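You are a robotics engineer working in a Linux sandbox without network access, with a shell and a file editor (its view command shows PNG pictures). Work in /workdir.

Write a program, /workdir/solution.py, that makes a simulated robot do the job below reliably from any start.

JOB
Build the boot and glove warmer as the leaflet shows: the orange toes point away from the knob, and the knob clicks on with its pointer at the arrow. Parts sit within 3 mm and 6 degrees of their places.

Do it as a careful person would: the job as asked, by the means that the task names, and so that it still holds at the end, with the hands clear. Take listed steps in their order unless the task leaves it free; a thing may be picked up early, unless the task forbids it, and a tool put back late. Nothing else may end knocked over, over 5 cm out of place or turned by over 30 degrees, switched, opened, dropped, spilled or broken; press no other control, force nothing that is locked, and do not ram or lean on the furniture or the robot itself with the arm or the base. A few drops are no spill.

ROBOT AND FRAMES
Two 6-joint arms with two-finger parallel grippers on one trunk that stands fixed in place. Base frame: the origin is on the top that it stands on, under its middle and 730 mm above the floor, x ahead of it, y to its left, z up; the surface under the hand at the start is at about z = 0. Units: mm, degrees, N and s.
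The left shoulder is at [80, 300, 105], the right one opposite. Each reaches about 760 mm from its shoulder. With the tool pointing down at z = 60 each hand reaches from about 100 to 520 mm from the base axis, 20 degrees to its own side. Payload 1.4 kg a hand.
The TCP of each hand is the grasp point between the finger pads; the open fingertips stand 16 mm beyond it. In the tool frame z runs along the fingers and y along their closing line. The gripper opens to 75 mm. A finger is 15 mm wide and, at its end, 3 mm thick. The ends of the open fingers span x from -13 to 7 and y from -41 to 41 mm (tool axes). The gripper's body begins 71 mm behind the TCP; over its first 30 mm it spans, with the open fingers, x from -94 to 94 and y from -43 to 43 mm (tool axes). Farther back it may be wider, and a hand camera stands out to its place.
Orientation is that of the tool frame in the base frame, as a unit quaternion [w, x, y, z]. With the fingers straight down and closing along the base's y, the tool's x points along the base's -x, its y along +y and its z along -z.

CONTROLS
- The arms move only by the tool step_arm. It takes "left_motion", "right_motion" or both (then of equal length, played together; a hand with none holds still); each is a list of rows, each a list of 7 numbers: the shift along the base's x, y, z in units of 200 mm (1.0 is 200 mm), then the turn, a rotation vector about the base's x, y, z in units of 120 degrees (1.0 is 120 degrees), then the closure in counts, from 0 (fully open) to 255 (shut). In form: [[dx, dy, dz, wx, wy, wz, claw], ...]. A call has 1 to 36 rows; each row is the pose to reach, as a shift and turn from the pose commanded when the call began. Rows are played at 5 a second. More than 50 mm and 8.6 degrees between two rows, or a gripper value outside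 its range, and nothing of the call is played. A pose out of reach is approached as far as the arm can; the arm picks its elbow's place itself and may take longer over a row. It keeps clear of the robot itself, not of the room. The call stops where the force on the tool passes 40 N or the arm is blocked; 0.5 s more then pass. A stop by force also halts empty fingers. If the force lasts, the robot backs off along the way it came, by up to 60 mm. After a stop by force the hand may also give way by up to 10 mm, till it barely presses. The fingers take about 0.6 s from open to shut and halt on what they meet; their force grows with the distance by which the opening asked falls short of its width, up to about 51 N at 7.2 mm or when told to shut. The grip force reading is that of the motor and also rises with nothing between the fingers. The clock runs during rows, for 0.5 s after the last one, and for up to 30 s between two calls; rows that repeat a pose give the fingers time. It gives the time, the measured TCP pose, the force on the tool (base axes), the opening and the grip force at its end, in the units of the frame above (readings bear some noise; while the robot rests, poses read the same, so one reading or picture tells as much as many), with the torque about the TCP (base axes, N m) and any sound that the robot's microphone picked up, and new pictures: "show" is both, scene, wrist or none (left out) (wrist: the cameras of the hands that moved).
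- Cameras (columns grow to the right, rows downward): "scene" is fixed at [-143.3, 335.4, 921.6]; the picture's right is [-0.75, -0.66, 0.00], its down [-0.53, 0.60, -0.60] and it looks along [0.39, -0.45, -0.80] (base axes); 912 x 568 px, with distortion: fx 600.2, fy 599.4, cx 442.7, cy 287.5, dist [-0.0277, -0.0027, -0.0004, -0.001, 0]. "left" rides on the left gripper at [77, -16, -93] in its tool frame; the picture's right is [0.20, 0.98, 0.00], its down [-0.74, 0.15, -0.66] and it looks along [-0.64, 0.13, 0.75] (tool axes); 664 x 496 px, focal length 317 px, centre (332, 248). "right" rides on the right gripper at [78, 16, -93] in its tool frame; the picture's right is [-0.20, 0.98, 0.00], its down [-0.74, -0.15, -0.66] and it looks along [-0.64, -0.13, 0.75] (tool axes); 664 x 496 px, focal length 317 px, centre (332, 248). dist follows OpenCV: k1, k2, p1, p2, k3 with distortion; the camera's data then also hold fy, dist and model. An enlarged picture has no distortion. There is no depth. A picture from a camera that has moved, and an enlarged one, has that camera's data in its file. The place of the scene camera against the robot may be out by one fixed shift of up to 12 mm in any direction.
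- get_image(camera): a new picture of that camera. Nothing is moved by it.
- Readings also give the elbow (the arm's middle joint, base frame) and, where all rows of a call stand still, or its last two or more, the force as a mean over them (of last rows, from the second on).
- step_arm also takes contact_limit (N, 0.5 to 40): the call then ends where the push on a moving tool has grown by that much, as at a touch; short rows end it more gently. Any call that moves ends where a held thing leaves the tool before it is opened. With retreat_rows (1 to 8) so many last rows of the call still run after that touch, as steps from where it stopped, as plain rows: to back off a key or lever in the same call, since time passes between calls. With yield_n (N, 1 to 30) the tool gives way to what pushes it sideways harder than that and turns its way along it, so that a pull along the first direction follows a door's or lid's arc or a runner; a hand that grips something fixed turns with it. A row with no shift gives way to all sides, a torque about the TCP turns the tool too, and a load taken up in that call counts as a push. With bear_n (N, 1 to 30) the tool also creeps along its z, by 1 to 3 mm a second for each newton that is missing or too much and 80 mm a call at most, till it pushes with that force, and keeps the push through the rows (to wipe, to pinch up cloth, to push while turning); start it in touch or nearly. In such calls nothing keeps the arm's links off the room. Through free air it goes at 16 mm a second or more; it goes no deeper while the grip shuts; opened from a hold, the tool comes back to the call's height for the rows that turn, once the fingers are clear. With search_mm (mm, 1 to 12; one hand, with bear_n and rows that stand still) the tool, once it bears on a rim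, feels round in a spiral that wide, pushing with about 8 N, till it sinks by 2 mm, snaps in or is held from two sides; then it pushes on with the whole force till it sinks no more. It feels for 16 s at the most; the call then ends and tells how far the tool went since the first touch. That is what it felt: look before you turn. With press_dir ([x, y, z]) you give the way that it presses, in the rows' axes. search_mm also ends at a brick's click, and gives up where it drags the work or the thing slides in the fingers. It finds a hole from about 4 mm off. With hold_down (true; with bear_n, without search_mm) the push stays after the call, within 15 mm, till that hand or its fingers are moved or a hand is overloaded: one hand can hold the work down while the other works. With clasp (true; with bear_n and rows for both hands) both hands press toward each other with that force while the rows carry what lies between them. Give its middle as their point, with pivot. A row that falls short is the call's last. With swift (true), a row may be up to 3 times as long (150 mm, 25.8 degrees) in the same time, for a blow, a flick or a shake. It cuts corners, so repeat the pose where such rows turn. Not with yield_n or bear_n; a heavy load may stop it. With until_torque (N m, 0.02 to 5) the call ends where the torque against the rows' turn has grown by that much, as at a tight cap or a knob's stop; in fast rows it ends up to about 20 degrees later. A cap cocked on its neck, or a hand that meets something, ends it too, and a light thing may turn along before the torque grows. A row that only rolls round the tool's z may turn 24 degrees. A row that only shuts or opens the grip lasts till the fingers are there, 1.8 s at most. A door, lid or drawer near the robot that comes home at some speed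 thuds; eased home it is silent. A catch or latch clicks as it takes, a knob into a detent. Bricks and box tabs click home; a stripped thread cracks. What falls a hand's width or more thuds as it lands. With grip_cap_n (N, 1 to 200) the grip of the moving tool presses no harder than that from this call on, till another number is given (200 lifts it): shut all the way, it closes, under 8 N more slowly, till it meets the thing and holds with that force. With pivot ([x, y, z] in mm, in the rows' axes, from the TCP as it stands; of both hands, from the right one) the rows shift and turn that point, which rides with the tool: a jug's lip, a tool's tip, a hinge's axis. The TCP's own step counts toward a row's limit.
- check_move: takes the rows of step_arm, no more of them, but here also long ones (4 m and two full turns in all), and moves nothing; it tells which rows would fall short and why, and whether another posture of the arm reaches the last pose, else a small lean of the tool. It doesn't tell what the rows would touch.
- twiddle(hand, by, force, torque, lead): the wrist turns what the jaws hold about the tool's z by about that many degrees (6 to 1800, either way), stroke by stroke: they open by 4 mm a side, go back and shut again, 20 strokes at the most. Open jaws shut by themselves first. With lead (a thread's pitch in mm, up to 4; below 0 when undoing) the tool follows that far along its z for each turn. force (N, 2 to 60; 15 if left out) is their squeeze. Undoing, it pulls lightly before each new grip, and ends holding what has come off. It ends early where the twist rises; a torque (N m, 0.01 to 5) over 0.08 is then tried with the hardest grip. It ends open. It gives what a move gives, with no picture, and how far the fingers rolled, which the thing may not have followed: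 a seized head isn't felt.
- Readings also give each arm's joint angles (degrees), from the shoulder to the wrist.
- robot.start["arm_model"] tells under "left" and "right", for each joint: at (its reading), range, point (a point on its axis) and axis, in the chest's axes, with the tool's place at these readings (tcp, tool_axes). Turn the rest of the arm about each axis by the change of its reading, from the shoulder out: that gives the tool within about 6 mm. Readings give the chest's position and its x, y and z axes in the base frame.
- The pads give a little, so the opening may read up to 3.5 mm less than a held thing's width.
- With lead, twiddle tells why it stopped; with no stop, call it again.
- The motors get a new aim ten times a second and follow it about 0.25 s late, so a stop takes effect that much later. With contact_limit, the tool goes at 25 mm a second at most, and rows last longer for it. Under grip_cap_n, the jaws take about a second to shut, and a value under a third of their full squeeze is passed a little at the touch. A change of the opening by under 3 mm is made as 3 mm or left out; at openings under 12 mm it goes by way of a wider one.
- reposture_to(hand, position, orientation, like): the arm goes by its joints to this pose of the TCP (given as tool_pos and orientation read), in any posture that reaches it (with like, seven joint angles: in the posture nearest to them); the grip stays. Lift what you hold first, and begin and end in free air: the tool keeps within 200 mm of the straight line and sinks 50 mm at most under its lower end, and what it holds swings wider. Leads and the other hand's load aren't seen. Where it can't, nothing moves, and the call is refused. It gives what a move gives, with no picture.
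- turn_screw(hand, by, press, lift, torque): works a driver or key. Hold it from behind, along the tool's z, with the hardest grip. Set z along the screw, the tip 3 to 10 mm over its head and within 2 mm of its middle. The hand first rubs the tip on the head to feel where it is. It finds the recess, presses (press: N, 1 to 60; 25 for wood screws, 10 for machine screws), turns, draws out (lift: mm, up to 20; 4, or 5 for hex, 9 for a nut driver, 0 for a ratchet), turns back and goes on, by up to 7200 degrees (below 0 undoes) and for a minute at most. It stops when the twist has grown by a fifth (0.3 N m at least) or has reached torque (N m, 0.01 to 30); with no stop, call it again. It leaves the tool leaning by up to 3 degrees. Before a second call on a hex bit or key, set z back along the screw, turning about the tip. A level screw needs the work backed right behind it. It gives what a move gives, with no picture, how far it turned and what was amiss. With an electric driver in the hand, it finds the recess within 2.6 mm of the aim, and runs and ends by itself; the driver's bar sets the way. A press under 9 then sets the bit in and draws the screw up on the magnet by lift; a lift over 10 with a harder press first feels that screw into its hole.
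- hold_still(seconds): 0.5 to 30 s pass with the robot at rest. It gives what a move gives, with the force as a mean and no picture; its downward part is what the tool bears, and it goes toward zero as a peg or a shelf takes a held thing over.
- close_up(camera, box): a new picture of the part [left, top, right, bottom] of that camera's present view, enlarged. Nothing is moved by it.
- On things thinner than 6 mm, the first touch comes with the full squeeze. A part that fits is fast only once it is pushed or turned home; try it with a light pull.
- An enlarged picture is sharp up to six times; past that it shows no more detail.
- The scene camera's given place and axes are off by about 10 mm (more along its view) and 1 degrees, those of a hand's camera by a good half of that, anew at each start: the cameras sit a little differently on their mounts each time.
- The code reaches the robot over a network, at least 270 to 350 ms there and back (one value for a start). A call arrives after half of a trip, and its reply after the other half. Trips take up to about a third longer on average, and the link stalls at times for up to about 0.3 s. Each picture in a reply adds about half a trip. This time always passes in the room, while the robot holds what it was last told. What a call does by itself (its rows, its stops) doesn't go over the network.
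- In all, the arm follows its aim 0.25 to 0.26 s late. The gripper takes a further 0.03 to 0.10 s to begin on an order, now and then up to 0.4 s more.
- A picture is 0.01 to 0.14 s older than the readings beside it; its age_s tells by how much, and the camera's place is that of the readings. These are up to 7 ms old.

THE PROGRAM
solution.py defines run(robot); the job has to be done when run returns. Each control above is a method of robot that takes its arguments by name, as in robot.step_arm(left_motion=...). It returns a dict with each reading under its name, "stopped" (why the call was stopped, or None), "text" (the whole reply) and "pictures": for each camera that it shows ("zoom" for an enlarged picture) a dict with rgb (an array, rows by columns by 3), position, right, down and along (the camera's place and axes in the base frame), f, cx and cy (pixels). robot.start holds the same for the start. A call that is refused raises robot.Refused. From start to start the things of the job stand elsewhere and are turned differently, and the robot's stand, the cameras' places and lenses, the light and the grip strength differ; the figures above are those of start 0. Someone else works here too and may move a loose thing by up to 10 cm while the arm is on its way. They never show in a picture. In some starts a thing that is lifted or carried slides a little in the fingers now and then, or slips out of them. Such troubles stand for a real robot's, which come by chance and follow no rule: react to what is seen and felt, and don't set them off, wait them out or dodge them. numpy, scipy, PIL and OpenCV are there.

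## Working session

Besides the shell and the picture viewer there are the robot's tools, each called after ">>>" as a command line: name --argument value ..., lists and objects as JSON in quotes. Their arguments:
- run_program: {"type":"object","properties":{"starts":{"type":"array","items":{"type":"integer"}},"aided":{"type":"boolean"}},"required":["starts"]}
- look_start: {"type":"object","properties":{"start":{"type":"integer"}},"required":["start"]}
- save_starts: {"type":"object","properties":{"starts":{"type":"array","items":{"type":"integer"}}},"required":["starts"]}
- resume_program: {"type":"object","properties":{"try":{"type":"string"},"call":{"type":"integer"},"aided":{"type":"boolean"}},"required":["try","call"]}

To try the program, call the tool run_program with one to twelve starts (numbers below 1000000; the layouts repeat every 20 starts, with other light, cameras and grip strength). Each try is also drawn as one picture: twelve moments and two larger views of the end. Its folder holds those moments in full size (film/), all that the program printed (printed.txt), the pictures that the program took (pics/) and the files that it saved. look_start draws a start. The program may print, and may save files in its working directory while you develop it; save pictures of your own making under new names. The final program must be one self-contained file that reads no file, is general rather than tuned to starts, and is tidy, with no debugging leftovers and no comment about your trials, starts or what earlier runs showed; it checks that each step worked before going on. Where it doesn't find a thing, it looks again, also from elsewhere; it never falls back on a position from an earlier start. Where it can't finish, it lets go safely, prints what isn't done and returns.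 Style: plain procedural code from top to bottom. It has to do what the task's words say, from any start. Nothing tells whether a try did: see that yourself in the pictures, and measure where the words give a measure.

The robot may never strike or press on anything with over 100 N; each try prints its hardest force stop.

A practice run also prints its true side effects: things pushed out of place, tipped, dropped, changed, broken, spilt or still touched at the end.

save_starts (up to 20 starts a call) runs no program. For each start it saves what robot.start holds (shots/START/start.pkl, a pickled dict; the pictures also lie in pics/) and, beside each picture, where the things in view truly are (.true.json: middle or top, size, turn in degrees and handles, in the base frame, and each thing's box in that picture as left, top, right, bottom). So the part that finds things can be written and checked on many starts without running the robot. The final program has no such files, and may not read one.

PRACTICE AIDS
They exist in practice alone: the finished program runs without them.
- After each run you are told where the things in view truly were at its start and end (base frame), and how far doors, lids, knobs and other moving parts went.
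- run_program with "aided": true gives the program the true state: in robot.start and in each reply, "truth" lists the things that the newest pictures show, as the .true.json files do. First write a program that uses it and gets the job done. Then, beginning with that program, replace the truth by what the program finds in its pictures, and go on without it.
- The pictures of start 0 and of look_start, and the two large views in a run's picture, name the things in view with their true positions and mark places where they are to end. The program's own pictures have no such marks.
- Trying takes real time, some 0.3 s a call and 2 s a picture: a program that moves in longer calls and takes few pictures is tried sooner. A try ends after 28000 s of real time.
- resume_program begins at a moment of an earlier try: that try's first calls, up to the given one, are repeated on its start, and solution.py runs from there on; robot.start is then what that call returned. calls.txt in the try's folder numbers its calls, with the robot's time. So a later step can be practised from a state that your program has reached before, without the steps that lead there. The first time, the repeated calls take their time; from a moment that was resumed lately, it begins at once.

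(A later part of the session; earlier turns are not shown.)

```bash
cd /workdir && cat src/a_geom.py src/b_models.py
```

```text
"""Build the boot and glove warmer in the order of its leaflet.

The hand cameras survey the table and are calibrated on the fingers and on the things they see.
Each part is then measured where it stands, gripped, measured again in the hand, lined up over
its seat, pushed home and checked. Units are mm, degrees and N; poses are 4 x 4 matrices, and
most functions of poses and joint angles also take arrays of them.
"""
from types import SimpleNamespace

import cv2
import numpy as np
from scipy.linalg import block_diag
from scipy.sparse.csgraph import dijkstra
from scipy.spatial import cKDTree
from scipy.spatial.transform import Rotation


class Trouble(Exception):
    """A step did not work, but may be tried again."""


class Failure(Exception):
    """The job can't be finished."""


# ---------------------------------------------------------------- poses

def rotation(axis, angle):
    c, s = np.cos(np.radians(angle)), np.sin(np.radians(angle))
    i, j = (axis + 1) % 3, (axis + 2) % 3
    T = np.zeros(np.shape(angle) + (4, 4))
    T[..., axis, axis] = T[..., 3, 3] = 1
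    T[..., i, i], T[..., i, j], T[..., j, i], T[..., j, j] = c, -s, s, c
    return T


def rot_x(angle):
    return rotation(0, angle)


def rot_y(angle):
    return rotation(1, angle)


def rot_z(angle):
    return rotation(2, angle)


def shift(x, y, z):
    T = np.zeros(np.broadcast(x, y, z).shape + (4, 4)) + np.eye(4)
    T[..., 0, 3], T[..., 1, 3], T[..., 2, 3] = x, y, z
    return T


def pose(axes, position):
    T = np.eye(4)
    T[:3, :3], T[:3, 3] = axes, position
    return T


def inverse(T):
    return np.linalg.inv(T)


def apply(T, points):
    if np.ndim(points) == 1:
        return T[..., :3, :3] @ points + T[..., :3, 3]
    return np.asarray(points) @ T[..., :3, :3].swapaxes(-1, -2) + T[..., None, :3, 3]


def from_twist(twist):
    """Pose from six numbers: a shift and a rotation vector."""
    T = shift(twist[..., 0], twist[..., 1], twist[..., 2])
    T[..., :3, :3] = Rotation.from_rotvec(twist[..., 3:], degrees=True).as_matrix()
    return T


def to_twist(T):
    return np.concatenate([T[..., :3, 3], Rotation.from_matrix(T[..., :3, :3]).as_rotvec(degrees=True)], axis=-1)


def gap(A, B):
    """Distance and angle between two poses."""
    cosine = (np.sum(A[..., :3, :3] * B[..., :3, :3], axis=(-1, -2)) - 1) / 2
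    return np.linalg.norm(A[..., :3, 3] - B[..., :3, 3], axis=-1), np.degrees(np.arccos(np.clip(cosine, -1, 1)))


def heading(T):
    return np.degrees(np.arctan2(T[1, 0], T[0, 0]))


def lean(T):
    return np.degrees(np.arccos(np.clip(T[..., 2, 2], -1, 1)))


# ---------------------------------------------------------------- the arms

SIDE = {'left': -1.0, 'right': 1.0}
OTHER = {'left': 'right', 'right': 'left'}
JOINT_LOW = np.array([-148.0, -88, 2, -88, 2, -118])
JOINT_HIGH = np.array([173.0, 118, 158, 88, 178, 118])
TOOL_DOWN = rot_y(180)
UPPER_ARM, FOREARM, WRIST = 264.0, (245.0, 60.0), 74.0
TOOL_OFFSET = np.array([44.0, 0, 166.3])


def arm_origin(hand):
    return np.array([60.0, -300 * SIDE[hand], 104.9])


def link_poses(hand, q):
    """Frames of the six links and of the tool."""
    s, q = SIDE[hand], np.moveaxis(q, -1, 0)
    frames = [shift(*arm_origin(hand)) @ rot_z(s * q[0])]
    for step in (shift(20, 0, 0) @ rot_y(q[1]),
                 shift(0, 0, UPPER_ARM) @ rot_y(q[2] - 90),
                 shift(FOREARM[0], 0, FOREARM[1]) @ rot_y(q[3] - 90),
                 shift(0, 0, -WRIST) @ rot_x(s * (90 - q[4])),
                 rot_z(-s * q[5]),
                 TOOL_DOWN @ shift(*TOOL_OFFSET)):
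        frames.append(frames[-1] @ step)
    return frames


def tool_pose(hand, q):
    return link_poses(hand, q)[-1]


def solve_joints(hand, T):
    """Elbow-up joint angles for a tool pose, with NaN among them if it is too far away."""
    s = SIDE[hand]
    wrist = apply(T, -TOOL_OFFSET) - arm_origin(hand)
    yaw = np.arctan2(wrist[..., 1], wrist[..., 0])
    M = rot_z(-np.degrees(yaw)) @ T @ TOOL_DOWN
    pitch = np.arctan2(M[..., 0, 2], M[..., 2, 2])
    side = np.arcsin(-np.clip(M[..., 1, 2], -1, 1))
    roll = np.arctan2(M[..., 1, 0], M[..., 1, 1])
    x = np.hypot(wrist[..., 0], wrist[..., 1]) - 20 + WRIST * np.sin(pitch)
    z = wrist[..., 2] + WRIST * np.cos(pitch)
    a, b, d = UPPER_ARM, np.hypot(*FOREARM), np.hypot(x, z)
    d = np.where((d > 20) & (d < a + b - 3), d, np.nan)
    shoulder = np.arctan2(x, z) - np.arccos((a * a + d * d - b * b) / (2 * a * d))
    elbow = np.arccos((d * d - a * a - b * b) / (2 * a * b)) + np.arctan2(FOREARM[1], FOREARM[0])
    return np.degrees(np.stack([s * yaw, shoulder, elbow, pitch - shoulder - elbow + np.pi,
                                np.pi / 2 - s * side, -s * roll], axis=-1))


def gravity_torques(q):
    """Torques of the arm's own weight about its joints, in N m."""
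    upper, fore, wrist = np.moveaxis(np.radians(np.cumsum(q[..., 1:4], axis=-1) - (0, 90, 180)), -1, 0)
    loads = np.stack([8.2 * np.sin(upper), 4.8 * np.cos(fore - 0.26), -1.5 * np.sin(wrist)], axis=-1)
    return loads @ np.array([[0, 1, 0, 0, 0, 0], [0, 1, 1, 0, 0, 0], [0, 1, 1, 1, 0, 0]])


def sensitivity(model, state, used):
    """Change of the model's pose, as a twist, with each of the used entries of the state."""
    A = np.zeros((6, len(state)))
    A[:, used] = to_twist(inverse(model(state)) @ model(state + 0.01 * np.eye(len(state))[used])).T / 0.01
    return A


def read_joints(reply, hand):
    """Joint angles, refined by the finer reading of the tool's pose."""
    w, x, y, z = reply[hand + '_orientation']
    q = np.delete(np.array(reply[hand + '_joint angles'], float), 2)
    miss = to_twist(inverse(tool_pose(hand, q)) @ pose(Rotation.from_quat([x, y, z, w]).as_matrix(), reply[hand + '_tool_pos']))
    A = sensitivity(lambda angles: tool_pose(hand, angles), q, np.arange(6))
    return q + np.linalg.solve(A.T @ A + np.eye(6), A.T @ miss)


def camera_mount(hand):
    s = SIDE[hand]
    axes = np.array([[-0.2035 * s, 0.979, 0], [-0.7385, -0.1535 * s, -0.6565], [-0.643, -0.1335 * s, 0.754]])
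    return pose(Rotation.from_matrix(axes.T).as_matrix(), (77.0, 16.0 * s, -93.0))


# ---------------------------------------------------------------- calibration
# One state vector holds five groups of six numbers for each arm: the joints' offsets, scale errors
# and sag under load, and the errors in the mounts of the arm and of its camera. After them come
# the place and heading of each thing on the table.

MOUNT = {hand: camera_mount(hand) for hand in SIDE}
ARM_STATE = {'left': slice(0, 30), 'right': slice(30, 60)}
ARM_MEAN = np.ravel([[0] * 6, [0] * 6, [0, 0.2, 0.03, 0.45, 0, 0], [0, 0, 0, 0, -0.3, 0], [0] * 6])
ARM_SPREAD = np.ravel([[0.8, 0.8, 0.8, 2, 2, 4], [0.5] * 6, [0.01, 0.2, 0.1, 0.4, 0.01, 0.01],
                       [9, 6, 4, 0.3, 0.5, 0.01], [4, 4, 8, 0.6, 0.6, 0.6]])
JOINT_PLAY = np.array([0.12, 0.08, 0.08, 0.15, 0.15, 0.15])


def joint_errors(state, hand, q):
    arm = state[..., ARM_STATE[hand]]
    return arm[..., :6] + arm[..., 6:12] * (q - (0, 0, 90, 0, 90, 0)) / 100 + arm[..., 12:18] * gravity_torques(q)


def arm_error(state, hand):
    origin = arm_origin(hand)
    return shift(*origin) @ from_twist(state[..., ARM_STATE[hand]][..., 18:24]) @ shift(*-origin)


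def true_links(state, hand, q):
    """Where the links and the tool truly are at these joint readings."""
    error = arm_error(state, hand)
    return [error @ T for T in link_poses(hand, q + joint_errors(state, hand, q))]


def true_tool(state, hand, q):
    return true_links(state, hand, q)[-1]


def true_mount(state, hand):
    return MOUNT[hand] @ from_twist(state[..., ARM_STATE[hand]][..., 24:])


def true_camera(state, hand, q):
    return true_tool(state, hand, q) @ true_mount(state, hand)


def joints_for(state, hand, T):
    """Joint readings at which the tool truly has the pose T."""
    q = solve_joints(hand, inverse(arm_error(state, hand)) @ T)
    return q - joint_errors(state, hand, q - joint_errors(state, hand, q))


def joint_room(q):
    """Degrees left to the nearest joint limit."""
    return np.nan_to_num(np.minimum(q - JOINT_LOW, JOINT_HIGH - q).min(-1), nan=-99)


def thing_pose(state, thing):
    x, y, turn = np.moveaxis(state[..., thing.slot], -1, 0)
    return shift(x, y, 0) @ rot_z(turn) @ thing.stance


# ---------------------------------------------------------------- shapes of the parts
# A shape is a list of convex pieces and a table of marks: edges drawn on its faces. A row of that
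# table holds a point, the edge's direction, the face's normal and the edge's sign: 1 if the mark
# is darker than its surroundings, -1 if it is lighter.

def directions(around, levels):
    return np.array([[np.cos(up) * np.cos(a), np.cos(up) * np.sin(a), np.sin(up)]
                     for up in np.linspace(-np.pi / 2, np.pi / 2, levels + 2)[1:-1]
                     for a in np.arange(around) * 2 * np.pi / around] + [[0, 0, 1], [0, 0, -1]])


FACETS = directions(16, 7)
MIXTURES = np.random.default_rng(0).dirichlet(np.full(len(FACETS[::3]), 0.06), 40)


def piece(points, distinct=False):
    """Convex hull of the points, with a few samples inside. A distinct piece stands out even from its own shape."""
    points = np.asarray(points, float)
    centre = (points.min(0) + points.max(0)) / 2
    samples = MIXTURES @ points[np.argmax(points @ FACETS[::3].T, axis=0)]
    return SimpleNamespace(points=points, reach=(points @ FACETS.T).max(0), centre=centre, samples=samples,
                           radius=np.linalg.norm(points - centre, axis=1).max(), distinct=distinct)


def turned(profile, x=0.0, y=0.0, distinct=False):
    """Convex solid of revolution from (radius, height) pairs."""
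    angles = np.arange(64) * np.pi / 32
    return piece(np.vstack([np.c_[x + r * np.cos(angles), y + r * np.sin(angles), np.full(64, z)]
                            for r, z in profile]), distinct)


def rounded(corners, radius):
    """Convex hull of equal balls."""
    return piece((np.array(corners, float)[:, None] + radius * FACETS).reshape(-1, 3))


def block(low, high, radius=0.0):
    corners = [(x, y, z) for x in (low[0] + radius, high[0] - radius)
               for y in (low[1] + radius, high[1] - radius) for z in (low[2] + radius, high[2] - radius)]
    return rounded(corners, radius) if radius else piece(corners)


def mark(corners, sign, spacing=3.0):
    """Edges of a flat polygon whose corners run anticlockwise, seen from outside."""
    corners = np.array(corners, float)
    normal = np.cross(corners[1] - corners[0], corners[2] - corners[1])
    rows = []
    for a, b in zip(corners, np.roll(corners, -1, 0)):
        length = np.linalg.norm(b - a)
        count = max(1, int(length / spacing))
        for k in range(count):
            rows.append([*(a + (b - a) * (k + 1) / (count + 1)), *(b - a) / length,
                         *normal / np.linalg.norm(normal), sign])
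    return np.array(rows)


def bar(x0, x1, half_width, z, sign, turn=0.0, origin=(0, 0, 0)):
    corners = [(x0, -half_width, z), (x1, -half_width, z), (x1, half_width, z), (x0, half_width, z)]
    return mark(apply(shift(*origin) @ rot_z(turn), corners), sign)


def grille(x, y, z, spokes):
    """The eight openings in a spigot; without the spokes if their heading isn't known."""
    rows = []
    for k in range(8):
        for angle in (15, 30):
            T = shift(x, y, z) @ rot_z(45 * k + angle)
            rows.append([*apply(T, (13.3, 0, 0)), *T[:3, 1], 0, 0, 1, 1])
        T = shift(x, y, z) @ rot_z(45 * k)
        for r in (6.5, 11.0) if spokes else ():
            rows += [[*apply(T, (r, 1.15 * s, 0)), *T[:3, 0] * s, 0, 0, 1, 1] for s in (1, -1)]
    return np.array(rows)


def spigot(z, x=0.0, y=0.0, distinct=False):
    return turned([(16.95, z), (16.95, z + 16.1), (15.15, z + 17.9)], x, y, distinct)


def shape(pieces, marks=(), **facts):
    points = np.vstack([p.points for p in pieces])
    return SimpleNamespace(pieces=pieces, points=points, marks=np.vstack([np.zeros((0, 10)), *marks]), low=points.min(0),
                           high=points.max(0), middle=(points.min(0) + points.max(0)) / 2, **facts)


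def tube_shape(length, colour):
    body = turned([(20.4, 0), (21, 0.6), (21, length - 0.6), (20.4, length)])
    return shape([body, spigot(length)], [grille(0, 0, length + 18, False)], colours=[colour], round=True)


def boot_shape():
    outline = [(-16.6, 26.3), (20.2, 26.3), (47.7, 42.7), (47.7, 45), (46.2, 48.3), (-13.8, 51.6), (-16.5, 49.9)]
    body = rounded([(x, y, z) for x, z in outline for y in (-16.7, 16.7)], 4.4)
    vents = [bar(8.12 * k - 0.2, 8.12 * k + 3.15, 13.2, 55.4 - 0.41 * k, 1) for k in range(5)]
    return shape([turned([(20.4, 0), (21, 0.6), (21, 23)]), body], vents, colours=['orange'], round=False)


def filter_shape():
    mesh = [mark([(6 * s, -30 * s, 5), (6 * s, 30 * s, 5), (6 * s, 30 * s, 41), (6 * s, -30 * s, 41)], 1)
            for s in (1, -1)]
    return shape([block((-6, -35, 0), (6, 35, 46), 1), block((-6, -15, 45), (6, 15, 62), 1.5)], mesh,
                 colours=['pale', 'black', 'brown'], round=False)


FRONT_SEATS = [(-36.0, 97.0), (-36.0, -97.0)]
REAR_SEATS = [(42.0, 55.0), (42.0, -55.0)]
SLOT_X, SHAFT_X, DECK, REST_FLOOR = -4.0, -46.0, 60.0, 5.0


def base_shape():
    seats = FRONT_SEATS + REAR_SEATS
    marks = [grille(x, y, DECK + 17.9, True) for x, y in seats] + [bar(SLOT_X - 6.5, SLOT_X + 6.5, 35.5, DECK, 1)]
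    marks += [bar(17.7, 22.3, 0.8, DECK + 0.35, -1, 30 * k, (-44, 0, 0)) for k in range(-4, 5)]
    marks.append(mark([(-60, 0, DECK + 0.35), (-68.3, 4.3, DECK + 0.35), (-68.3, -4.3, DECK + 0.35)], -1, 2.5))
    marks += [mark([(-75.2, y + 1.65, 15.7), (-75.2, y - 1.65, 15.7), (-75.2, y - 1.65, 48.1), (-75.2, y + 1.65, 48.1)], 1, 20)
              for k in range(7) for y in (73.5 + 7 * k, -73.5 - 7 * k)]
    pieces = [block((-74.9, -129.8, 3.8), (74.8, 129.8, DECK), 6)] + [spigot(DECK, x, y, True) for x, y in seats]
    pieces.append(turned([(3, DECK), (3, DECK + 10), (1.8, DECK + 11.2)], SHAFT_X, 0, True))
    return shape(pieces, marks, colours=['blue'], round=False)


SHAPES = {
    'base': base_shape(),
    'filter': filter_shape(),
    'rest': shape([block((-22, -44, 0), (22, 44, 18), 1)], colours=['brown'], round=False),
    'knob': shape([turned([(15, 0), (15, 8), (14.2, 17), (13.5, 18)])], colours=['pale'], round=True),
    'short tube': tube_shape(70, 'black'),
    'long tube': tube_shape(100, 'pale'),
    'glove nozzle': shape([turned([(20.4, 0), (21, 0.6), (21, 28), (18.5, 44), (14, 59), (12.5, 62.5), (10, 64)])],
                          colours=['yellow'], round=True),
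    'boot nozzle': boot_shape(),
}


def resting(kind, turns):
    """Poses of a part that lies on the table, turned in these ways, with its middle over the origin."""
    form = SHAPES[kind]
    return [shift(*-apply(T, form.middle)[:2], -apply(T, form.points)[:, 2].min()) @ T for T in turns]


# The ways in which each thing may rest: as it is laid out, then as it may be after a fall.
STANCES = {
    'base': [np.eye(4)],
    'filter': [shift(0, 0, REST_FLOOR)] + resting('filter', rot_y([90, 0])),
    'knob': resting('knob', rot_y([0, 93, 180])),
    'short tube': resting('short tube', rot_y([0, 90, 180])),
    'glove nozzle': resting('glove nozzle', rot_y([0, 90, 103])),
    'long tube': resting('long tube', rot_y([0, 90, 180])),
    'boot nozzle': [np.eye(4)] + resting('boot nozzle', [*rot_y([-90, 180, 54]), *rot_x([90, -90])]),
}

# A finger's outer front edge and inner back edge as (x, distance from the pad, z) in the tool frame.
FINGER_FRONT = [(6.9, 2.6, 15.6), (6.8, 5, 3.1), (6.9, 7.4, -11.1), (7.2, 10.4, -19.2), (7.1, 16.7, -33.9), (7.1, 19.6, -41)]
FINGER_BACK = [(6.2, 0.1, 15.5), (-3.9, 0.1, 15.4), (-15.4, 0.1, 3), (-20.6, 0.4, -2.8), (-42.4, 1.8, -27)]
FINGER_PIECES = [
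    [(7, 0, 16), (7, 3, 16), (-4, 0, 16), (-4, 3, 16), (7, 0, -11), (7, 7.5, -11), (-28, 0, -11), (-28, 6, -11)],
    [(7, 0, -11), (7, 7.5, -11), (-28, 0, -11), (-28, 6, -11), (9, 0, -41), (9, 20, -41), (-56, 0, -41), (-56, 15, -41)],
    [(9, 0, -41), (9, 20, -41), (-56, 0, -41), (-56, 15, -41), (14, 0, -66), (14, 22, -66), (-78, 0, -66), (-78, 22, -66)]]


def hand_shape(opening):
    pieces = [piece([(x, s * (opening / 2 + y), z) for x, y, z in corners])
              for corners in FINGER_PIECES for s in (1, -1)]
    return shape(pieces + [block((-94, -58, -100), (10, 58, -62))], colours=['black', 'pale', 'blue'])


def finger_edges(opening):
    """Outline of the fingers as the hand's own camera sees it: points, directions and signs."""
    rows = []
    for s in (1, -1):
        line = np.array([(x, s * (opening / 2 + y), z) for x, y, z in FINGER_FRONT[::-1] + FINGER_BACK])[::s]
        for a, b in zip(line, line[1:]):
            length = np.linalg.norm(b - a)
            count = max(1, int(length / 1.5))
            rows += [[*(a + (b - a) * (k + 0.5) / count), *(b - a) / length, 1] for k in range(count)]
    return np.array(rows)


def rod(a, b, radius):
    return piece((np.array([a, b], float)[:, None] + radius * directions(8, 3)).reshape(-1, 3))


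POLE = ((-5.0, 0.0, 90.0), (-130.0, 0.0, 560.0))
STAND = shape([turned([(48, 0), (48, 45), (35, 110)]), rod(*POLE, 28)]
              + [turned([(45, 0), (45, 70)], 60, y) for y in (300, -300)]
              + [block((22, y - 102, 0), (98, y + 102, 8)) for y in (300, -300)], colours=['black', 'pale', 'blue'])


def arm_shape(f, with_hand):
    """Generous shape of an arm with the link frames f."""
    pieces = [rod(f[0][:3, 3] - (0, 0, 30), f[1][:3, 3], 48), rod(f[1][:3, 3], f[2][:3, 3], 42)]
    if with_hand:
        pieces += [rod(f[2][:3, 3], f[3][:3, 3], 68), rod(f[3][:3, 3], apply(f[6], (-44, 0, -90)), 75),
                   rod(*apply(f[6], [(-20, 0, -20), (-44, 0, -80)]), 65),
                   rod(*apply(f[6], [(77, 0, -93), (0, 0, -105)]), 35)]
    return shape(pieces, colours=['black', 'pale', 'blue'])
```

```bash
cd /workdir && cat src/c_vision.py
```

```text
# ---------------------------------------------------------------- fitting shapes to pictures
# A body is a pair of a shape and its pose. Edges are rows of a point, a direction and a sign
# (0 for an outline, which may be lighter or darker than what lies behind it).

def make_view(picture, reply, hand):
    """A hand camera's picture with the readings that go with it."""
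    image = cv2.GaussianBlur(picture['rgb'].astype(np.float32), (0, 0), 0.7)
    return SimpleNamespace(image=image, f=picture['f'], centre=np.array([picture['cx'], picture['cy']]) - 0.5,
                           size=np.array(image.shape[1::-1]), slopes={}, hand=hand, q=read_joints(reply, hand),
                           other_q=read_joints(reply, OTHER[hand]), opening=reply[hand + '_grip_width'])


def project(view, points):
    return points[..., :2] / np.maximum(points[..., 2:], 5) * view.f + view.centre


def in_picture(view, pixels, border=4):
    return np.all((pixels > border) & (pixels < view.size - 1 - border), axis=-1)


def sample(image, pixels):
    pixels = np.clip(pixels, -9, 9999).astype(np.float32)
    return cv2.remap(image, pixels[..., 0], pixels[..., 1], cv2.INTER_LINEAR, borderMode=cv2.BORDER_REPLICATE)


def blocked(part, eye, points, margin):
    """Which points the convex piece, grown by the margin, hides from the eye."""
    rays = points - eye
    nearest = np.clip(rays @ (part.centre - eye) / np.sum(rays * rays, axis=1), 0, 1)
    near = np.linalg.norm(eye + nearest[:, None] * rays - part.centre, axis=1) < part.radius + margin + 1
    hidden = np.zeros(len(points), bool)
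    if near.any():
        rate = rays[near] @ FACETS.T
        rate[rate == 0] = 1e-9
        meet = (part.reach + margin - FACETS @ eye) / rate
        enter, leave = np.where(rate < 0, meet, 0).max(1), np.where(rate > 0, meet, 9).min(1)
        hidden[near] = (enter < leave) & (enter < 1)
    return hidden


def hidden_by(bodies, eye, points, margin, spare=None):
    hidden = np.zeros(len(points), bool)
    for number, (form, T) in enumerate(bodies):
        back = inverse(T)
        local_eye, local = apply(back, eye), apply(back, points)
        for index, part in enumerate(form.pieces):
            if (number, index) != spare:
                hidden |= blocked(part, local_eye, local, margin)
    return hidden


def outline(part, eye, step):
    """Edges along the outline of a convex piece, about `step` radians apart as the eye sees them."""
    ahead = -FACETS[np.argmax(FACETS @ eye - part.reach)]
    across = np.cross(ahead, (0.36, 0.48, 0.8))
    across /= np.linalg.norm(across)
    rays = part.points - eye
    flat = np.c_[rays @ across, rays @ np.cross(ahead, across)] / np.maximum(rays @ ahead, 1e-3)[:, None]
    corners = part.points[cv2.convexHull((flat * 100).astype(np.float32), clockwise=True, returnPoints=False)[:, 0]]
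    sides = np.roll(corners, -1, 0) - corners
    middles = corners + sides / 2 - eye
    spans = np.linalg.norm(np.cross(sides, middles), axis=1) / np.sum(middles * middles, axis=1)
    ends = np.cumsum(spans)
    places = np.arange(step / 2, ends[-1], step)
    k = np.searchsorted(ends, places)
    points = corners[k] + sides[k] * (1 - (ends[k] - places) / spans[k])[:, None]
    return np.c_[points, sides[k] / np.linalg.norm(sides[k], axis=1)[:, None], np.zeros(len(k))]


def visible_edges(view, T, bodies, screens):
    """Edges of the bodies that the view shows. T takes their common frame to the camera's, where the screens lie."""
    eye = inverse(T)[:3, 3]
    groups = []
    for number, (form, place) in enumerate(bodies):
        local_eye = apply(inverse(place), eye)
        step = np.clip(2.5 / np.linalg.norm(local_eye), 2.5 / view.f, 8 / view.f)
        sight = local_eye - form.marks[:, :3]
        facing = np.sum(sight * form.marks[:, 6:9], axis=1) > 0.3 * np.linalg.norm(sight, axis=1)
        lists = [(None, form.marks[facing][:, [0, 1, 2, 3, 4, 5, 9]])]
        lists += [((number, index), outline(part, local_eye, step)) for index, part in enumerate(form.pieces)]
        for own, edges in lists:
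            edges = np.c_[apply(place, edges[:, :3]), edges[:, 3:6] @ place[:3, :3].T, edges[:, 6]]
            seen = apply(T, edges[:, :3])
            edges = edges[(seen[:, 2] > 20) & in_picture(view, project(view, seen))]
            if len(edges) and own and not form.pieces[own[1]].distinct:
                beyond = eye + (edges[:, :3] - eye) * 2
                siblings = hidden_by([(form, place)], eye, beyond, 0.3, (0, own[1]))
                edges = edges[~siblings & ~hidden_by(bodies, eye, edges[:, :3], 0.3, own)]
            elif len(edges):
                others = bodies[:number] + bodies[number + 1:]
                edges = edges[~hidden_by(others, eye, edges[:, :3], 1.0)]
                edges = edges[~hidden_by([(form, place)], eye, edges[:, :3], -2.5, own and (0, own[1]))]
            groups.append(edges)
    edges = np.vstack(groups)
    return edges[~hidden_by(screens, np.zeros(3), apply(T, edges[:, :3]), 2.0)] if len(edges) else edges


def edges_in_view(view, T, edges):
    """Points in the camera's frame, their pixels and the outward normals there."""
    points = apply(T, edges[:, :3])
    pixels = project(view, points)
    along = project(view, points + 0.1 * edges[:, 3:6] @ T[:3, :3].T) - pixels
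    return points, pixels, np.c_[-along[:, 1], along[:, 0]] / (np.linalg.norm(along, axis=1)[:, None] + 1e-9)


def edge_jacobian(view, T, edges, points, normals):
    """Pixels that each edge moves outward for a unit of each twist component."""
    pull = np.c_[normals, -np.sum(normals * points[:, :2], axis=1) / points[:, 2]] * view.f / points[:, 2:]
    pull = pull @ T[:3, :3]
    return np.c_[pull, np.radians(np.cross(edges[:, :3], pull))]


def find_edges(view, pixels, normals, signs, reach):
    """Offset along each normal of the likeliest step in the picture, and whether there is one."""
    offsets = np.arange(-reach - 1, reach + 1.01, 0.5)
    line = pixels[:, None] + offsets[:, None] * normals[:, None]
    aside = normals[:, None, ::-1] * (0.8, -0.8)
    profile = (sample(view.image, line + aside) + sample(view.image, line - aside)) / 2
    change = profile[:, 2:] - profile[:, :-2]
    strength = np.where(signs[:, None] == 0, np.sqrt(np.mean(change ** 2, axis=2)), change.mean(2) * signs[:, None])
    offsets = offsets[2:-2]
    before, here, after = strength[:, :-2], strength[:, 1:-1], strength[:, 2:]
    peaks = (here >= before) & (here > after) & (here > 1.2 + 0.012 * profile[:, 2:-2].mean(2))
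    best = np.argmax(np.where(peaks, here * np.exp(-(offsets / reach) ** 2), -1), axis=1)
    pick = np.arange(len(best)), best
    bend = np.minimum(before[pick] - 2 * here[pick] + after[pick], -1e-6)
    return offsets[best] + np.clip(0.25 * (before[pick] - after[pick]) / bend, -0.3, 0.3), peaks[pick]


def slope_field(view, blur):
    """Saturated gradients of brightness and of hue."""
    if blur not in view.slopes:
        logs = np.log(view.image + 12)
        layers = []
        for layer in (logs.mean(2), logs[..., 0] - logs[..., 2]):
            layer = cv2.GaussianBlur(layer, (0, 0), blur)
            slope = np.dstack([cv2.Sobel(layer, -1, 1, 0), cv2.Sobel(layer, -1, 0, 1)]) * blur
            layers.append(slope / (np.linalg.norm(slope, axis=2, keepdims=True) + 0.45))
        view.slopes[blur] = np.dstack(layers)
    return view.slopes[blur]


def rough_fit(view, T, edges, spread):
    """Twist, within the covariance `spread`, that lays the edges best on steps in the picture."""
    edges = edges[::1 + len(edges) // 180]
    points, pixels, normals = edges_in_view(view, T, edges)
    J = edge_jacobian(view, T, edges, points, normals)
    root = np.linalg.cholesky(spread + 1e-9 * np.eye(6))
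    random = np.random.default_rng(0)
    mean, scatter = np.zeros(6), 1.3 * np.eye(6)
    for _ in range(7):
        wobble = np.sqrt(np.mean(np.sum((J @ root @ scatter) ** 2, axis=1)))
        if wobble < 0.8:
            break
        draws = mean + random.normal(size=(700, 6)) @ scatter.T
        twists = draws @ root.T
        turns = Rotation.from_rotvec(twists[:, 3:], degrees=True).as_matrix()
        moved = apply(T, edges[:, :3] @ turns.transpose(0, 2, 1) + twists[:, None, :3])
        slope = sample(slope_field(view, 4 if wobble > 12 else 2 if wobble > 4 else 1), project(view, moved))
        light, hue = np.sum(slope[..., :2] * normals, axis=2), np.sum(slope[..., 2:] * normals, axis=2)
        score = np.where(edges[:, 6] == 0, np.maximum(abs(light), abs(hue)), light * edges[:, 6]).mean(1)
        best = draws[np.argsort(0.004 * np.sum(draws ** 2, axis=1) - score)[:20]]
        mean = (best[:3].mean(0) + best.mean(0)) / 2
        scatter = np.linalg.cholesky(0.9 * (best - mean).T @ (best - mean) / len(best) + 0.08 * scatter @ scatter.T)
    return root @ mean


def fit_pose(view, guess, spread, edges_at):
    """Refine a pose in the camera's frame, given the covariance of its twist and a function that lists its edges.

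    The result has the pose, the share of the edges that were found and the picture's information about the twist.
    """
    result = SimpleNamespace(pose=guess, share=0.0, count=0)
    edges = edges_at(guess)
    if len(edges) < 12:
        return result
    stiffness = np.linalg.inv(spread + 1e-9 * np.eye(6))
    T = guess @ from_twist(rough_fit(view, guess, edges, spread))
    for number, reach in enumerate((5, 4, 3, 3, 2, 2, 2)):
        if number in (0, 3):
            edges = edges_at(T)
            if len(edges) < 12:
                return result
        points, pixels, normals = edges_in_view(view, T, edges)
        offsets, found = find_edges(view, pixels, normals, edges[:, 6], reach)
        J = edge_jacobian(view, T, edges, points, normals)
        noise = (0.8 ** 2 + (0.3 * view.f / points[:, 2]) ** 2) * max(1, len(edges) / 150)
        tolerance = np.hypot(0.35 * reach, 0.2 * view.f / points[:, 2])
        astray, step = to_twist(inverse(guess) @ T), np.zeros(6)
        for _ in range(5):
            weights = found / noise / (1 + ((offsets - J @ step) / tolerance / 1.5) ** 2) ** 2
            information, pull = J.T @ (J * weights[:, None]), J.T @ (weights * offsets)
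            step = np.linalg.solve(information + stiffness, pull - stiffness @ astray)
        T = T @ from_twist(step)
    good = found & (abs(offsets - J @ step) < 1.2 * tolerance)
    return SimpleNamespace(pose=T, share=good.mean(), count=good.sum(), edges=edges, good=good,
                           information=information, pull=pull - information @ step,
                           spread=np.linalg.inv(information + stiffness))


# ---------------------------------------------------------------- keeping track of things
# A thing has a kind, a slot in the state, a stance (its pose at the origin with heading 0) and a
# list of the bodies that are attached to it. It is unsure until it is seen from near or from two sides.

def extras_of(job, kind, stance):
    in_rest = stance is STANCES['filter'][0] and not any(thing.kind == 'rest' for thing in job.things)
    return [(SHAPES['rest'], inverse(stance))] if in_rest else []


def headless(kind, stance):
    """Whether a thing that rests like this has the same outline at any heading."""
    return SHAPES[kind].round and abs(stance[2, 2]) > 0.9


def add_thing(job, kind, x, y, turn, stance, doubt):
    size = len(job.state)
    job.state = np.r_[job.state, x, y, turn]
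    job.spread = block_diag(job.spread, np.diag(np.square([*doubt[:2], 0.1 if headless(kind, stance) else doubt[2]])))
    return SimpleNamespace(kind=kind, slot=slice(size, size + 3), stance=stance, extras=extras_of(job, kind, stance),
                           unsure=True, eye=None, failures=0, checked=False)


def placed(T, bodies):
    return [(form, T @ place) for form, place in bodies]


def own_bodies(thing):
    return [(SHAPES[thing.kind], np.eye(4))] + thing.extras


def thing_bodies(job, thing):
    return placed(thing_pose(job.state, thing), own_bodies(thing))


def table_bodies(job, but=None, doubtful=True):
    return [body for thing in job.things if thing is not but and (doubtful or not thing.unsure)
            for body in thing_bodies(job, thing)]


def robot_bodies(job, view):
    """The robot's own bodies that may stand in the view."""
    other = OTHER[view.hand]
    return [(hand_shape(view.opening), true_tool(job.state, view.hand, view.q)), (STAND, np.eye(4)),
            (arm_shape(true_links(job.state, view.hand, view.q), False), np.eye(4)),
            (arm_shape(true_links(job.state, other, view.other_q), True), np.eye(4))]


def held_bodies(job, view):
    if job.held is None:
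        return []
    q = view.q if job.held.hand == view.hand else view.other_q
    return [(SHAPES[job.held.kind], true_tool(job.state, job.held.hand, q) @ job.held.pose)]


def view_camera(job, view):
    return true_camera(job.state, view.hand, view.q)


def measure(job, view, model, used, edges_at, doubt=None):
    """Fit what the model places in the camera's frame, within the state's uncertainty or the given doubt.

    The model takes the state followed by the play in the joints, and depends on the used entries.
    """
    start = np.r_[job.state, np.zeros(6)]
    A = sensitivity(model, start, used)
    spread = A @ block_diag(job.spread, np.diag(JOINT_PLAY ** 2)) @ A.T + np.diag([0.1] * 3 + [0.02] * 3)
    fit = fit_pose(view, model(start), spread if doubt is None else np.diag(np.square(doubt)), edges_at)
    fit.model, fit.used = model, used
    return fit


def absorb(job, view, fit):
    """Correct the state by a fit, unless the two contradict each other."""
    size = len(job.state)
    start = state = np.r_[job.state, np.zeros(6)]
    stiffness = np.linalg.inv(block_diag(job.spread, np.diag(JOINT_PLAY ** 2)))
    for _ in range(2):
        A = sensitivity(fit.model, state, fit.used)
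        miss = to_twist(inverse(fit.pose) @ fit.model(state))
        total = stiffness + A.T @ fit.information @ A
        state = state + np.linalg.solve(total, A.T @ (fit.pull - fit.information @ miss) - stiffness @ (state - start))
    miss = to_twist(inverse(fit.pose) @ fit.model(state))
    if (state - start) @ stiffness @ (state - start) + miss @ fit.information @ miss > 50:
        return False
    job.state, job.spread = state[:size], np.linalg.inv(total)[:size, :size]
    view.q = view.q + state[size:]
    return True


def calibrate_on_fingers(job, view):
    edges = finger_edges(view.opening)
    fit = measure(job, view, lambda state: inverse(true_mount(state, view.hand)),
                  np.r_[ARM_STATE[view.hand]][24:], lambda T: edges)
    return fit.share > 0.85 and absorb(job, view, fit)


def screens_of(job, view, thing):
    """All that may hide a thing, in the camera's frame."""
    others = robot_bodies(job, view) + table_bodies(job, thing) + held_bodies(job, view)
    return placed(inverse(view_camera(job, view)), others)


def measure_thing(job, view, thing, doubt=None):
    """Fit a thing on the table. Small things tell less about the camera's pose than their edges suggest."""
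    def model(state):
        return inverse(true_camera(state, view.hand, view.q + state[..., -6:])) @ thing_pose(state, thing)

    screens = screens_of(job, view, thing)
    fit = measure(job, view, model, np.r_[ARM_STATE[view.hand], thing.slot, -6:0],
                  lambda T: visible_edges(view, T, own_bodies(thing), screens), doubt)
    if fit.count and thing.kind != 'base':
        fit.information, fit.pull = 0.3 * fit.information, 0.3 * fit.pull
    return fit


def pointer_angle(view, T):
    """Direction of the red pointer on a knob that has the pose T in the camera's frame, or None."""
    angles, radii = np.arange(0, 360, 2), np.arange(4, 12.5, 0.5)
    points = apply(T @ rot_z(angles), np.c_[radii, 0 * radii, 18 + 0 * radii])
    redness = shades(sample(view.image, project(view, points)))[..., 1].mean(1)
    redness -= np.median(redness)
    if redness.max() < 0.1:
        return None
    peak = angles[redness.argmax()]
    offsets = (angles - peak + 180) % 360 - 180
    return peak + np.average(offsets, weights=np.maximum(redness - redness.max() / 3, 0) * (abs(offsets) < 45))


def measure_held(job, view):
    """Find the part between the fingers, where it may have slid along the pads or swung between them."""
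    held, mount = job.held, true_mount(job.state, view.hand)
    screens = [(hand_shape(view.opening), inverse(mount))] + placed(inverse(view_camera(job, view)), table_bodies(job))
    fits = []
    for looseness in (1, 3, 6):
        slip = to_twist(held.pose @ inverse(held.unslipped)) * (1, 0, 1, 0, 1, 0)
        A = sensitivity(lambda twist: from_twist(twist) @ held.unslipped, slip, np.arange(6))
        spread = A @ np.diag(np.square([2 * looseness, 0.4, 2 * looseness, 0.7, 3 * looseness, 0.7])) @ A.T
        fits.append(fit_pose(view, inverse(mount) @ from_twist(slip) @ held.unslipped, spread,
                             lambda T: visible_edges(view, T, [(SHAPES[held.kind], np.eye(4))], screens)))
        if fits[-1].share > 0.8:
            break
    fit = fits[np.argmax([fit.share - 0.05 * number for number, fit in enumerate(fits)])]
    held.seen = fit.share > 0.5
    if held.seen:
        held.pose = mount @ fit.pose
        if held.kind == 'knob':
            turn = rot_z(pointer_angle(view, fit.pose) or 0)
            held.pose, held.unslipped = held.pose @ turn, held.unslipped @ turn


def measure_seated(job, view, kind, seat):
    """Pose of a fitted part against its seat on the base, or None if the view doesn't show it there."""
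    back, base = inverse(view_camera(job, view)), thing_pose(job.state, job.base)
    others = [body for body in table_bodies(job) if gap(body[1], base @ seat)[0] > 1]
    screens = placed(back, robot_bodies(job, view) + others)
    fit = fit_pose(view, back @ base @ seat, np.diag(np.square([0.6, 0.6, 3, 1.5, 1.5, 3])),
                   lambda T: visible_edges(view, T, [(SHAPES[kind], np.eye(4))], screens))
    if fit.share < 0.5:
        return None
    turn = pointer_angle(view, fit.pose) if kind == 'knob' else None
    return inverse(back @ base @ seat) @ fit.pose @ rot_z(turn or 0)
```

```bash
cd /workdir && cat src/d_detect.py
```

```text
# ---------------------------------------------------------------- finding things by colour
# Maps are seen from above: rows run along x and columns along y.

CELL, MAP_CORNER, MAP_CELLS = 3.0, np.array([-180.0, -930.0]), (310, 620)
MAP_POINTS = np.dstack([*np.meshgrid(*(MAP_CORNER[k] + CELL * np.arange(MAP_CELLS[k]) for k in (0, 1)), indexing='ij'),
                        np.zeros(MAP_CELLS)])
# Colours relative to the table's, from shade to highlight, as logarithms: brightness, red / green, green / blue.
PALETTE = {'table': [(-0.9, 0.08, 0.09), (-0.45, 0.05, 0.06), (-0.1, 0.01, 0.02), (0.15, -0.01, -0.03), (0.3, -0.03, -0.06)],
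           'pale': [(-0.75, -0.05, -0.13), (-0.15, -0.05, -0.15), (0.45, -0.07, -0.2)],
           'black': [(-2.9, -0.04, -0.12), (-1.6, -0.03, -0.13), (-0.95, -0.06, -0.18)],
           'blue': [(-1.4, -0.22, -0.34), (-0.9, -0.24, -0.38), (-0.4, -0.23, -0.37), (-0.15, -0.2, -0.3)],
           'orange': [(-1.6, 0.74, 0.4), (-0.75, 0.72, 0.46), (-0.45, 0.57, 0.39), (-0.15, 0.42, 0.31), (0.1, 0.3, 0.18)],
           'yellow': [(-1.2, 0.24, 0.75), (-0.45, 0.15, 0.82), (-0.15, 0.06, 0.76), (0.2, 0.01, 0.5)],
           'brown': [(-1.8, 0.28, 0.25), (-0.45, 0.26, 0.19)],
           'red': [(-1.6, 1.2, -0.25), (-0.7, 1.1, -0.25), (-0.3, 0.8, -0.2), (0, 0.45, -0.17)],
           'navy': [(-2.2, -0.4, -0.6), (-0.7, -0.5, -0.7)]}
NEEDED = {'base': 1, 'filter': 1, 'knob': 1, 'short tube': 4, 'glove nozzle': 2, 'long tube': 2, 'boot nozzle': 2}
NEAR = 330


def from_above(view, camera, image, height):
    """The picture as it falls on a level plane, with zeros where the view doesn't reach."""
    points = apply(inverse(camera), MAP_POINTS + (0, 0, height))
    pixels = project(view, points)
    return sample(image, pixels) * (in_picture(view, pixels, 1) & (points[..., 2] > 20)).reshape(
        MAP_CELLS + (1,) * (image.ndim - 2))


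def shades(rgb):
    """Brightness and two hues, all as logarithms."""
    logs = np.log(rgb + 14)
    return np.stack([logs.mean(-1) / 2, logs[..., 0] - logs[..., 1], logs[..., 1] - logs[..., 2]], axis=-1)


def table_colour(job, views):
    """The commonest light, warm colour in front of the robot, as it would be without overexposure."""
    pixels = []
    for view in views:
        camera = view_camera(job, view)
        image = view.image * (silhouette(view, placed(inverse(camera), robot_bodies(job, view))) == 0)[..., None]
        pixels.append(from_above(view, camera, image, 0)[60:190:2, 110:510:2].reshape(-1, 3))
    pixels = np.vstack(pixels)
    hues = shades(pixels)[:, 1:]
    pixels = pixels[(pixels.mean(1) > 60) & (abs(hues[:, 0] - 0.1) < 0.2) & (abs(hues[:, 1] - 0.25) < 0.2)]
    if len(pixels) < 500:
        raise Failure('the table is not to be seen')
    red, green, blue = np.log(pixels + 4).T
    yellowness = np.median((green - blue)[green <= max(np.log(254), np.percentile(green, 30))])
    alike = abs(green - blue - yellowness - 0.02) < 0.06
    redness = np.median((red - green)[alike & (red <= max(np.log(254), np.percentile(red[alike], 3)))])
    return np.exp(np.median(blue[alike]) + np.array([yellowness + redness, yellowness, 0])) - 4


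def colour_chart(table):
    """For a grid of 64 x 64 x 64 colours, how well each one suits each line of the palette. White is not table."""
    grid = shades(np.stack(np.meshgrid(*[np.arange(2, 256, 4, dtype=np.float32)] * 3, indexing='ij'), axis=-1))
    distances = []
    for line in map(np.array, PALETTE.values()):
        light = np.arange(line[0, 0], line[-1, 0] + 0.01, 0.08)
        red, green = np.interp(light, line[:, 0], line[:, 1]), np.interp(light, line[:, 0], line[:, 2])
        logs = light[:, None] + np.c_[2 * red + green, green - red, -red - 2 * green] / 3
        samples = shades(np.clip((table + 4) * np.exp(logs) - 4, 0, 255)).astype(np.float32)
        distances.append(np.min([np.linalg.norm(grid - colour, axis=-1) for colour in samples], axis=0))
    distances[0] += np.maximum(np.arange(2, 256, 4) - 230, 0) / 200
    weights = np.exp(-np.array(distances) / 0.035)
    return dict(zip(PALETTE, weights / (weights.sum(0) + np.exp(-0.28 / 0.035))))


def colour_masks(view, chart):
    red, green, blue = np.moveaxis(np.clip(view.image / 4, 0, 63).astype(int), -1, 0)
    return {colour: suits[red, green, blue].astype(np.float32) for colour, suits in chart.items()}


def fill(canvas, pixels):
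    corners = cv2.convexHull((np.clip(pixels, -5000, 5000) * 16).astype(np.int32))
    cv2.fillConvexPoly(canvas, corners, 1, cv2.LINE_8, 4)


def disc(radius):
    return cv2.getStructuringElement(cv2.MORPH_ELLIPSE, (2 * radius + 1,) * 2)


def cells_of(points):
    """Index into a map for these points."""
    return tuple(np.clip(np.round((points[..., :2] - MAP_CORNER) / CELL).astype(int), 0, np.array(MAP_CELLS) - 1).T)


def footprints(bodies, margin):
    """Map of the cells under these bodies, or within so many cells of them."""
    covered = np.zeros(MAP_CELLS, np.uint8)
    for form, T in bodies:
        for part in form.pieces:
            fill(covered, (apply(T, part.points)[:, 1::-1] - MAP_CORNER[::-1]) / CELL)
    return cv2.dilate(covered, disc(margin)) > 0


def silhouette(view, bodies):
    """Mask of the pixels covered by bodies that are given in the camera's frame."""
    canvas = np.zeros(view.image.shape[:2], np.uint8)
    for form, T in bodies:
        for part in form.pieces:
            points = apply(T, part.points)
            if points[:, 2].max() > 20:
                fill(canvas, project(view, points[points[:, 2] > -20]))
    return canvas


def evidence_for(job, view, colours):
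    """1 where the view shows these colours unexplained, -1 where it shows table, 0 where it can't tell."""
    bodies = robot_bodies(job, view) + held_bodies(job, view) + table_bodies(job, doubtful=False)
    alike = [body for body in bodies if set(body[0].colours) & set(colours)]
    explained = cv2.dilate(silhouette(view, placed(inverse(view_camera(job, view)), alike)), np.ones((5, 5)))
    return sum(view.masks[colour] for colour in colours) * (explained == 0) - view.masks['table']


def match_shadow(evidence, height, eye, points, play):
    """Slide the outline of some clouds of points over a map of evidence. Returns the best score and the shift to it."""
    cells = [((eye + (cloud - eye) * ((eye[2] - height) / (eye[2] - cloud[:, 2:])))[:, :2] - MAP_CORNER) / CELL
             for cloud in points]
    low, high = np.vstack(cells).min(0).astype(int) - 5, np.vstack(cells).max(0).astype(int) + 6
    if np.any(low < play) or np.any(high + play > MAP_CELLS):
        return 0, np.zeros(2)
    inside = np.zeros(high - low, np.float32)
    for cloud in cells:
        fill(inside, (cloud - low)[:, ::-1])
    ring = cv2.dilate(inside, np.ones((7, 7))) - inside
    inside = cv2.erode(inside, np.ones((2, 2)))
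    window = evidence[low[0] - play:high[0] + play, low[1] - play:high[1] + play]
    filled = cv2.matchTemplate(np.maximum(window, window / 2), inside / inside.sum(), cv2.TM_CCORR)
    around = cv2.matchTemplate(window, ring / ring.sum(), cv2.TM_CCORR)
    scores = np.maximum(filled, 0) ** 0.7 * np.maximum(-around, 0) ** 0.3
    return scores.max(), (np.array(np.unravel_index(scores.argmax(), scores.shape)) - play) * CELL


def candidates(job, view, kind):
    """Places where the colours suggest a thing of this kind, as (score, kind, stance, middle, heading)."""
    form, camera, found = SHAPES[kind], view_camera(job, view), []
    evidence, eye = evidence_for(job, view, form.colours), camera[:3, 3]
    size, play = (40, 20) if kind == 'base' else (7, 8)
    least = {'base': 0.35, 'filter': 0.35, 'knob': 0.25}.get(kind, 0.5)
    for stance in STANCES[kind][:None if job.base else 1]:
        middle = apply(stance, form.middle)
        if eye[2] < 2 * middle[2] + 50:
            continue
        clouds = [apply(shift(*-middle[:2], 0) @ stance @ T, part.points[::1 + len(part.points) // 200])
                  for body, T in [(form, np.eye(4))] + extras_of(job, kind, stance) for part in body.pieces]
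        above = from_above(view, camera, evidence, middle[2])
        if stance is STANCES['knob'][0]:
            pointers = cv2.dilate(from_above(view, camera, view.masks['red'], 18), disc(4))
            above = np.where(pointers > 0.5, 1, above)
        density = cv2.GaussianBlur(cv2.blur(np.maximum(above, 0), (size, size)), (0, 0), 1.5)
        density *= np.sqrt(np.maximum(cv2.blur(np.maximum(-above, 0), (size + 30, size + 30)) - 0.1, 0))
        density *= np.linalg.norm(MAP_POINTS[..., :2] - eye[:2], axis=2) < min(520, 2 * (eye[2] - middle[2]))
        density *= (MAP_POINTS[..., 0] > -90) & (MAP_POINTS[..., 0] < 620)
        for _ in range(40):
            row, column = np.unravel_index(density.argmax(), MAP_CELLS)
            if density[row, column] < 0.18:
                break
            cv2.circle(density, (int(column), int(row)), play + 2, 0, -1)
            trials = []
            for turn in [0] if headless(kind, stance) else range(0, 360, 15):
                T = shift(*MAP_POINTS[row, column]) @ rot_z(turn)
                score, move = match_shadow(above, middle[2], eye, [apply(T, cloud) for cloud in clouds], play)
                trials.append((score, turn, *(T[:2, 3] + move)))
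            _, turn, x, y = max(trials)
            T = shift(x, y, 0) @ rot_z(turn)
            score, move = match_shadow(above, middle[2], eye, [apply(T, cloud) for cloud in clouds], play)
            if score > least:
                found.append((score, kind, stance, (x, y) + move, turn))
    return found


def missing(job, kind):
    """How many things of this kind are yet to be found."""
    known = sum(thing.kind == kind and not thing.unsure for thing in job.things)
    return NEEDED[kind] - known - job.done.count(kind) - (job.held is not None and job.held.kind == kind)


def plausible(kind, stance, view, fit):
    """Whether enough of a candidate's edges are there and, on a knob's top, the pointer only if it stands upright."""
    if fit.share < 0.65 or fit.count <= {'base': 150, 'knob': 16}.get(kind, 25):
        return False
    if kind == 'knob' and headless(kind, stance):
        return (pointer_angle(view, fit.pose @ inverse(stance)) is None) == (stance[2, 2] < 0)
    return True


def confirm(job, view, rivals):
    """Of rival candidates for one place, enter as a thing the one whose edges are best seen in the picture."""
    before, things = (job.state, job.spread, view.q), job.things
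    job.things = [thing for thing in things if not thing.unsure]
    trials = []
    for score, kind, stance, middle, turn in rivals:
        upright = stance[2, 2] > 0.9
        for turn in (turn,) if headless(kind, stance) else (turn, turn + 180):
            x, y = middle - apply(rot_z(turn) @ stance, SHAPES[kind].middle)[:2]
            thing = add_thing(job, kind, x, y, turn, stance, (40, 40, 20))
            fit = measure_thing(job, view, thing, (8, 8, 8, 2, 2, 6) if upright else (8, 8, 8, 5, 5, 5))
            if plausible(kind, stance, view, fit) and absorb(job, view, fit):
                in_sight, coloured, _ = appearance(job, view, thing)
                thing.eye = view_camera(job, view)[:3, 3]
                thing.unsure = np.linalg.norm(fit.pose[:3, 3]) > NEAR or in_sight < 0.6 or fit.share < 0.8
                if coloured > 0.4:
                    trials.append((fit.share + 0.3 * score + 0.05 * upright, thing, job.state, job.spread, view.q))
            job.state, job.spread, view.q = before
    job.things = things
    if not trials:
        return
    _, thing, job.state, job.spread, view.q = max(trials, key=lambda trial: trial[0])
    for old in things:
        if old.kind == thing.kind and old.unsure and (old is job.base or apart(job, old, thing) < 45):
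            old.slot, old.stance, old.eye, old.unsure = thing.slot, thing.stance, thing.eye, thing.unsure
            old.extras = old.extras if old is job.base else thing.extras
            return
    job.things.append(thing)


def middle_of(job, thing):
    return apply(thing_pose(job.state, thing), SHAPES[thing.kind].middle)


def apart(job, thing, other):
    return np.linalg.norm((middle_of(job, thing) - middle_of(job, other))[:2])


def detect(job, view, seen):
    """Look for the things that are still missing; kinds of like colour compete for each place."""
    wanted = {colour for kind in NEEDED if missing(job, kind) > 0 for colour in SHAPES[kind].colours}
    found = [option for kind in NEEDED if wanted & set(SHAPES[kind].colours) for option in candidates(job, view, kind)]
    known = [thing for thing in job.things if thing not in seen]
    found.sort(key=lambda option: -option[0])
    while found:
        score, kind, _, middle, _ = found[0]
        alike = [option[1] == kind and option[0] > 0.75 * score and np.linalg.norm(option[3] - middle) < 25 for option in found]
        taken = [body for thing in job.things if not thing.unsure or thing not in known for body in thing_bodies(job, thing)]
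        if missing(job, kind) > 0 and not footprints(taken, 2)[cells_of(middle)]:
            confirm(job, view, [option for option, rival in zip(found, alike) if rival][:8])
        found = [option for option, rival in zip(found, alike) if not rival]


def appearance(job, view, thing):
    """How much of a thing should be in sight, and how far the view shows its colours there, or the table's."""
    bodies = placed(inverse(view_camera(job, view)), thing_bodies(job, thing))
    points = np.vstack([apply(T, part.samples) for form, T in bodies for part in form.pieces])
    clear = points[(points[:, 2] > 20) & (np.linalg.norm(points, axis=1) < 640) & in_picture(view, project(view, points))]
    clear = clear[~hidden_by(screens_of(job, view, thing), np.zeros(3), clear, 1.0)]
    if len(clear) < 8:
        return 0, 0, 0
    columns, rows = np.round(project(view, clear)).astype(int).T
    own = sum(view.masks[colour][rows, columns].mean() for colour in {c for form, _ in bodies for c in form.colours})
    return len(clear) / len(points), own, view.masks['table'][rows, columns].mean()


def loosened(job, hand, thing):
    """The state's covariance if this thing may have been nudged or, for the base, the arm's calibration be astray."""
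    doubts = np.zeros(len(job.state))
    doubts[thing.slot] = 5, 5, 0 if headless(thing.kind, thing.stance) else 3
    if thing is job.base:
        doubts[ARM_STATE[hand]][:24] = 0.6 * ARM_SPREAD[:24]
    return job.spread + np.diag(doubts ** 2)


def track(job, view, thing):
    """Measure a known thing again. Returns whether it was seen in its place."""
    in_sight, coloured, bare = appearance(job, view, thing)
    if not in_sight:
        return False
    eye, spread = view_camera(job, view)[:3, 3], job.spread
    near = np.linalg.norm(middle_of(job, thing) - eye) < NEAR
    for least_share, least_count in [(0.6, 16), (0.8, 30)][:1 + near]:
        fit = measure_thing(job, view, thing)
        convincing = fit.share > least_share and fit.count > least_count and coloured > 0.35
        if (convincing or fit.share > 0.85 and fit.count > 35) and absorb(job, view, fit):
            if fit.share > 0.75 and (near or thing.eye is None or np.linalg.norm(eye - thing.eye) > 60):
                thing.unsure = False
            if thing.kind == 'knob' and thing.stance[2, 2] > 0.9:
                job.state[thing.slot][2] += pointer_angle(view, fit.pose) or 0
            return True
        job.spread = loosened(job, view.hand, thing)
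    job.spread = spread
    if thing is job.base:
        thing.unsure |= in_sight > 0.3
    elif in_sight > 0.5 and coloured < 0.5:
        thing.unsure = True
        if bare > 0.7:
            forget(job, thing)
    return False


def forget(job, thing):
    job.hints.append(middle_of(job, thing))
    job.things.remove(thing)


def map_table(job, view):
    """Note where the view shows bare table, and what else it shows from near."""
    camera = view_camera(job, view)
    unhidden = 1 - silhouette(view, placed(inverse(camera), robot_bodies(job, view)[:1]))
    bare = cv2.erode((view.masks['table'] > 0.25).astype(np.float32), np.ones((3, 3))) * unhidden
    slope = np.linalg.norm(MAP_POINTS[..., :2] - camera[:2, 3], axis=2) / camera[2, 3]
    job.bare |= (slope < 2) & (cv2.blur(from_above(view, camera, bare, 0), (3, 3)) > 0.95)
    view.covered = cv2.erode(from_above(view, camera, unhidden, 15) * (slope < 1), disc(6))


def study(job, view):
    """Take in all that a view shows of the table. Returns the things that were seen."""
    view.masks = colour_masks(view, job.charts[view.hand])
    job.spread = job.spread + np.diag(([0.04 ** 2] * 6 + [0] * 24) * 2 + [0.1 ** 2] * (len(job.state) - 60))
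    seen = [thing for thing in sorted(job.things, key=lambda thing: thing.kind != 'base')
            if thing.kind in NEEDED and track(job, view, thing)]
    detect(job, view, seen)
    for number, thing in list(enumerate(job.things))[::-1]:
        twin = any(other.kind == thing.kind and apart(job, thing, other) < 25 for other in job.things[:number])
        if twin or thing.unsure and missing(job, thing.kind) <= 0:
            job.things.remove(thing)
    map_table(job, view)
    view.masks, view.slopes = None, {}
    return seen
```

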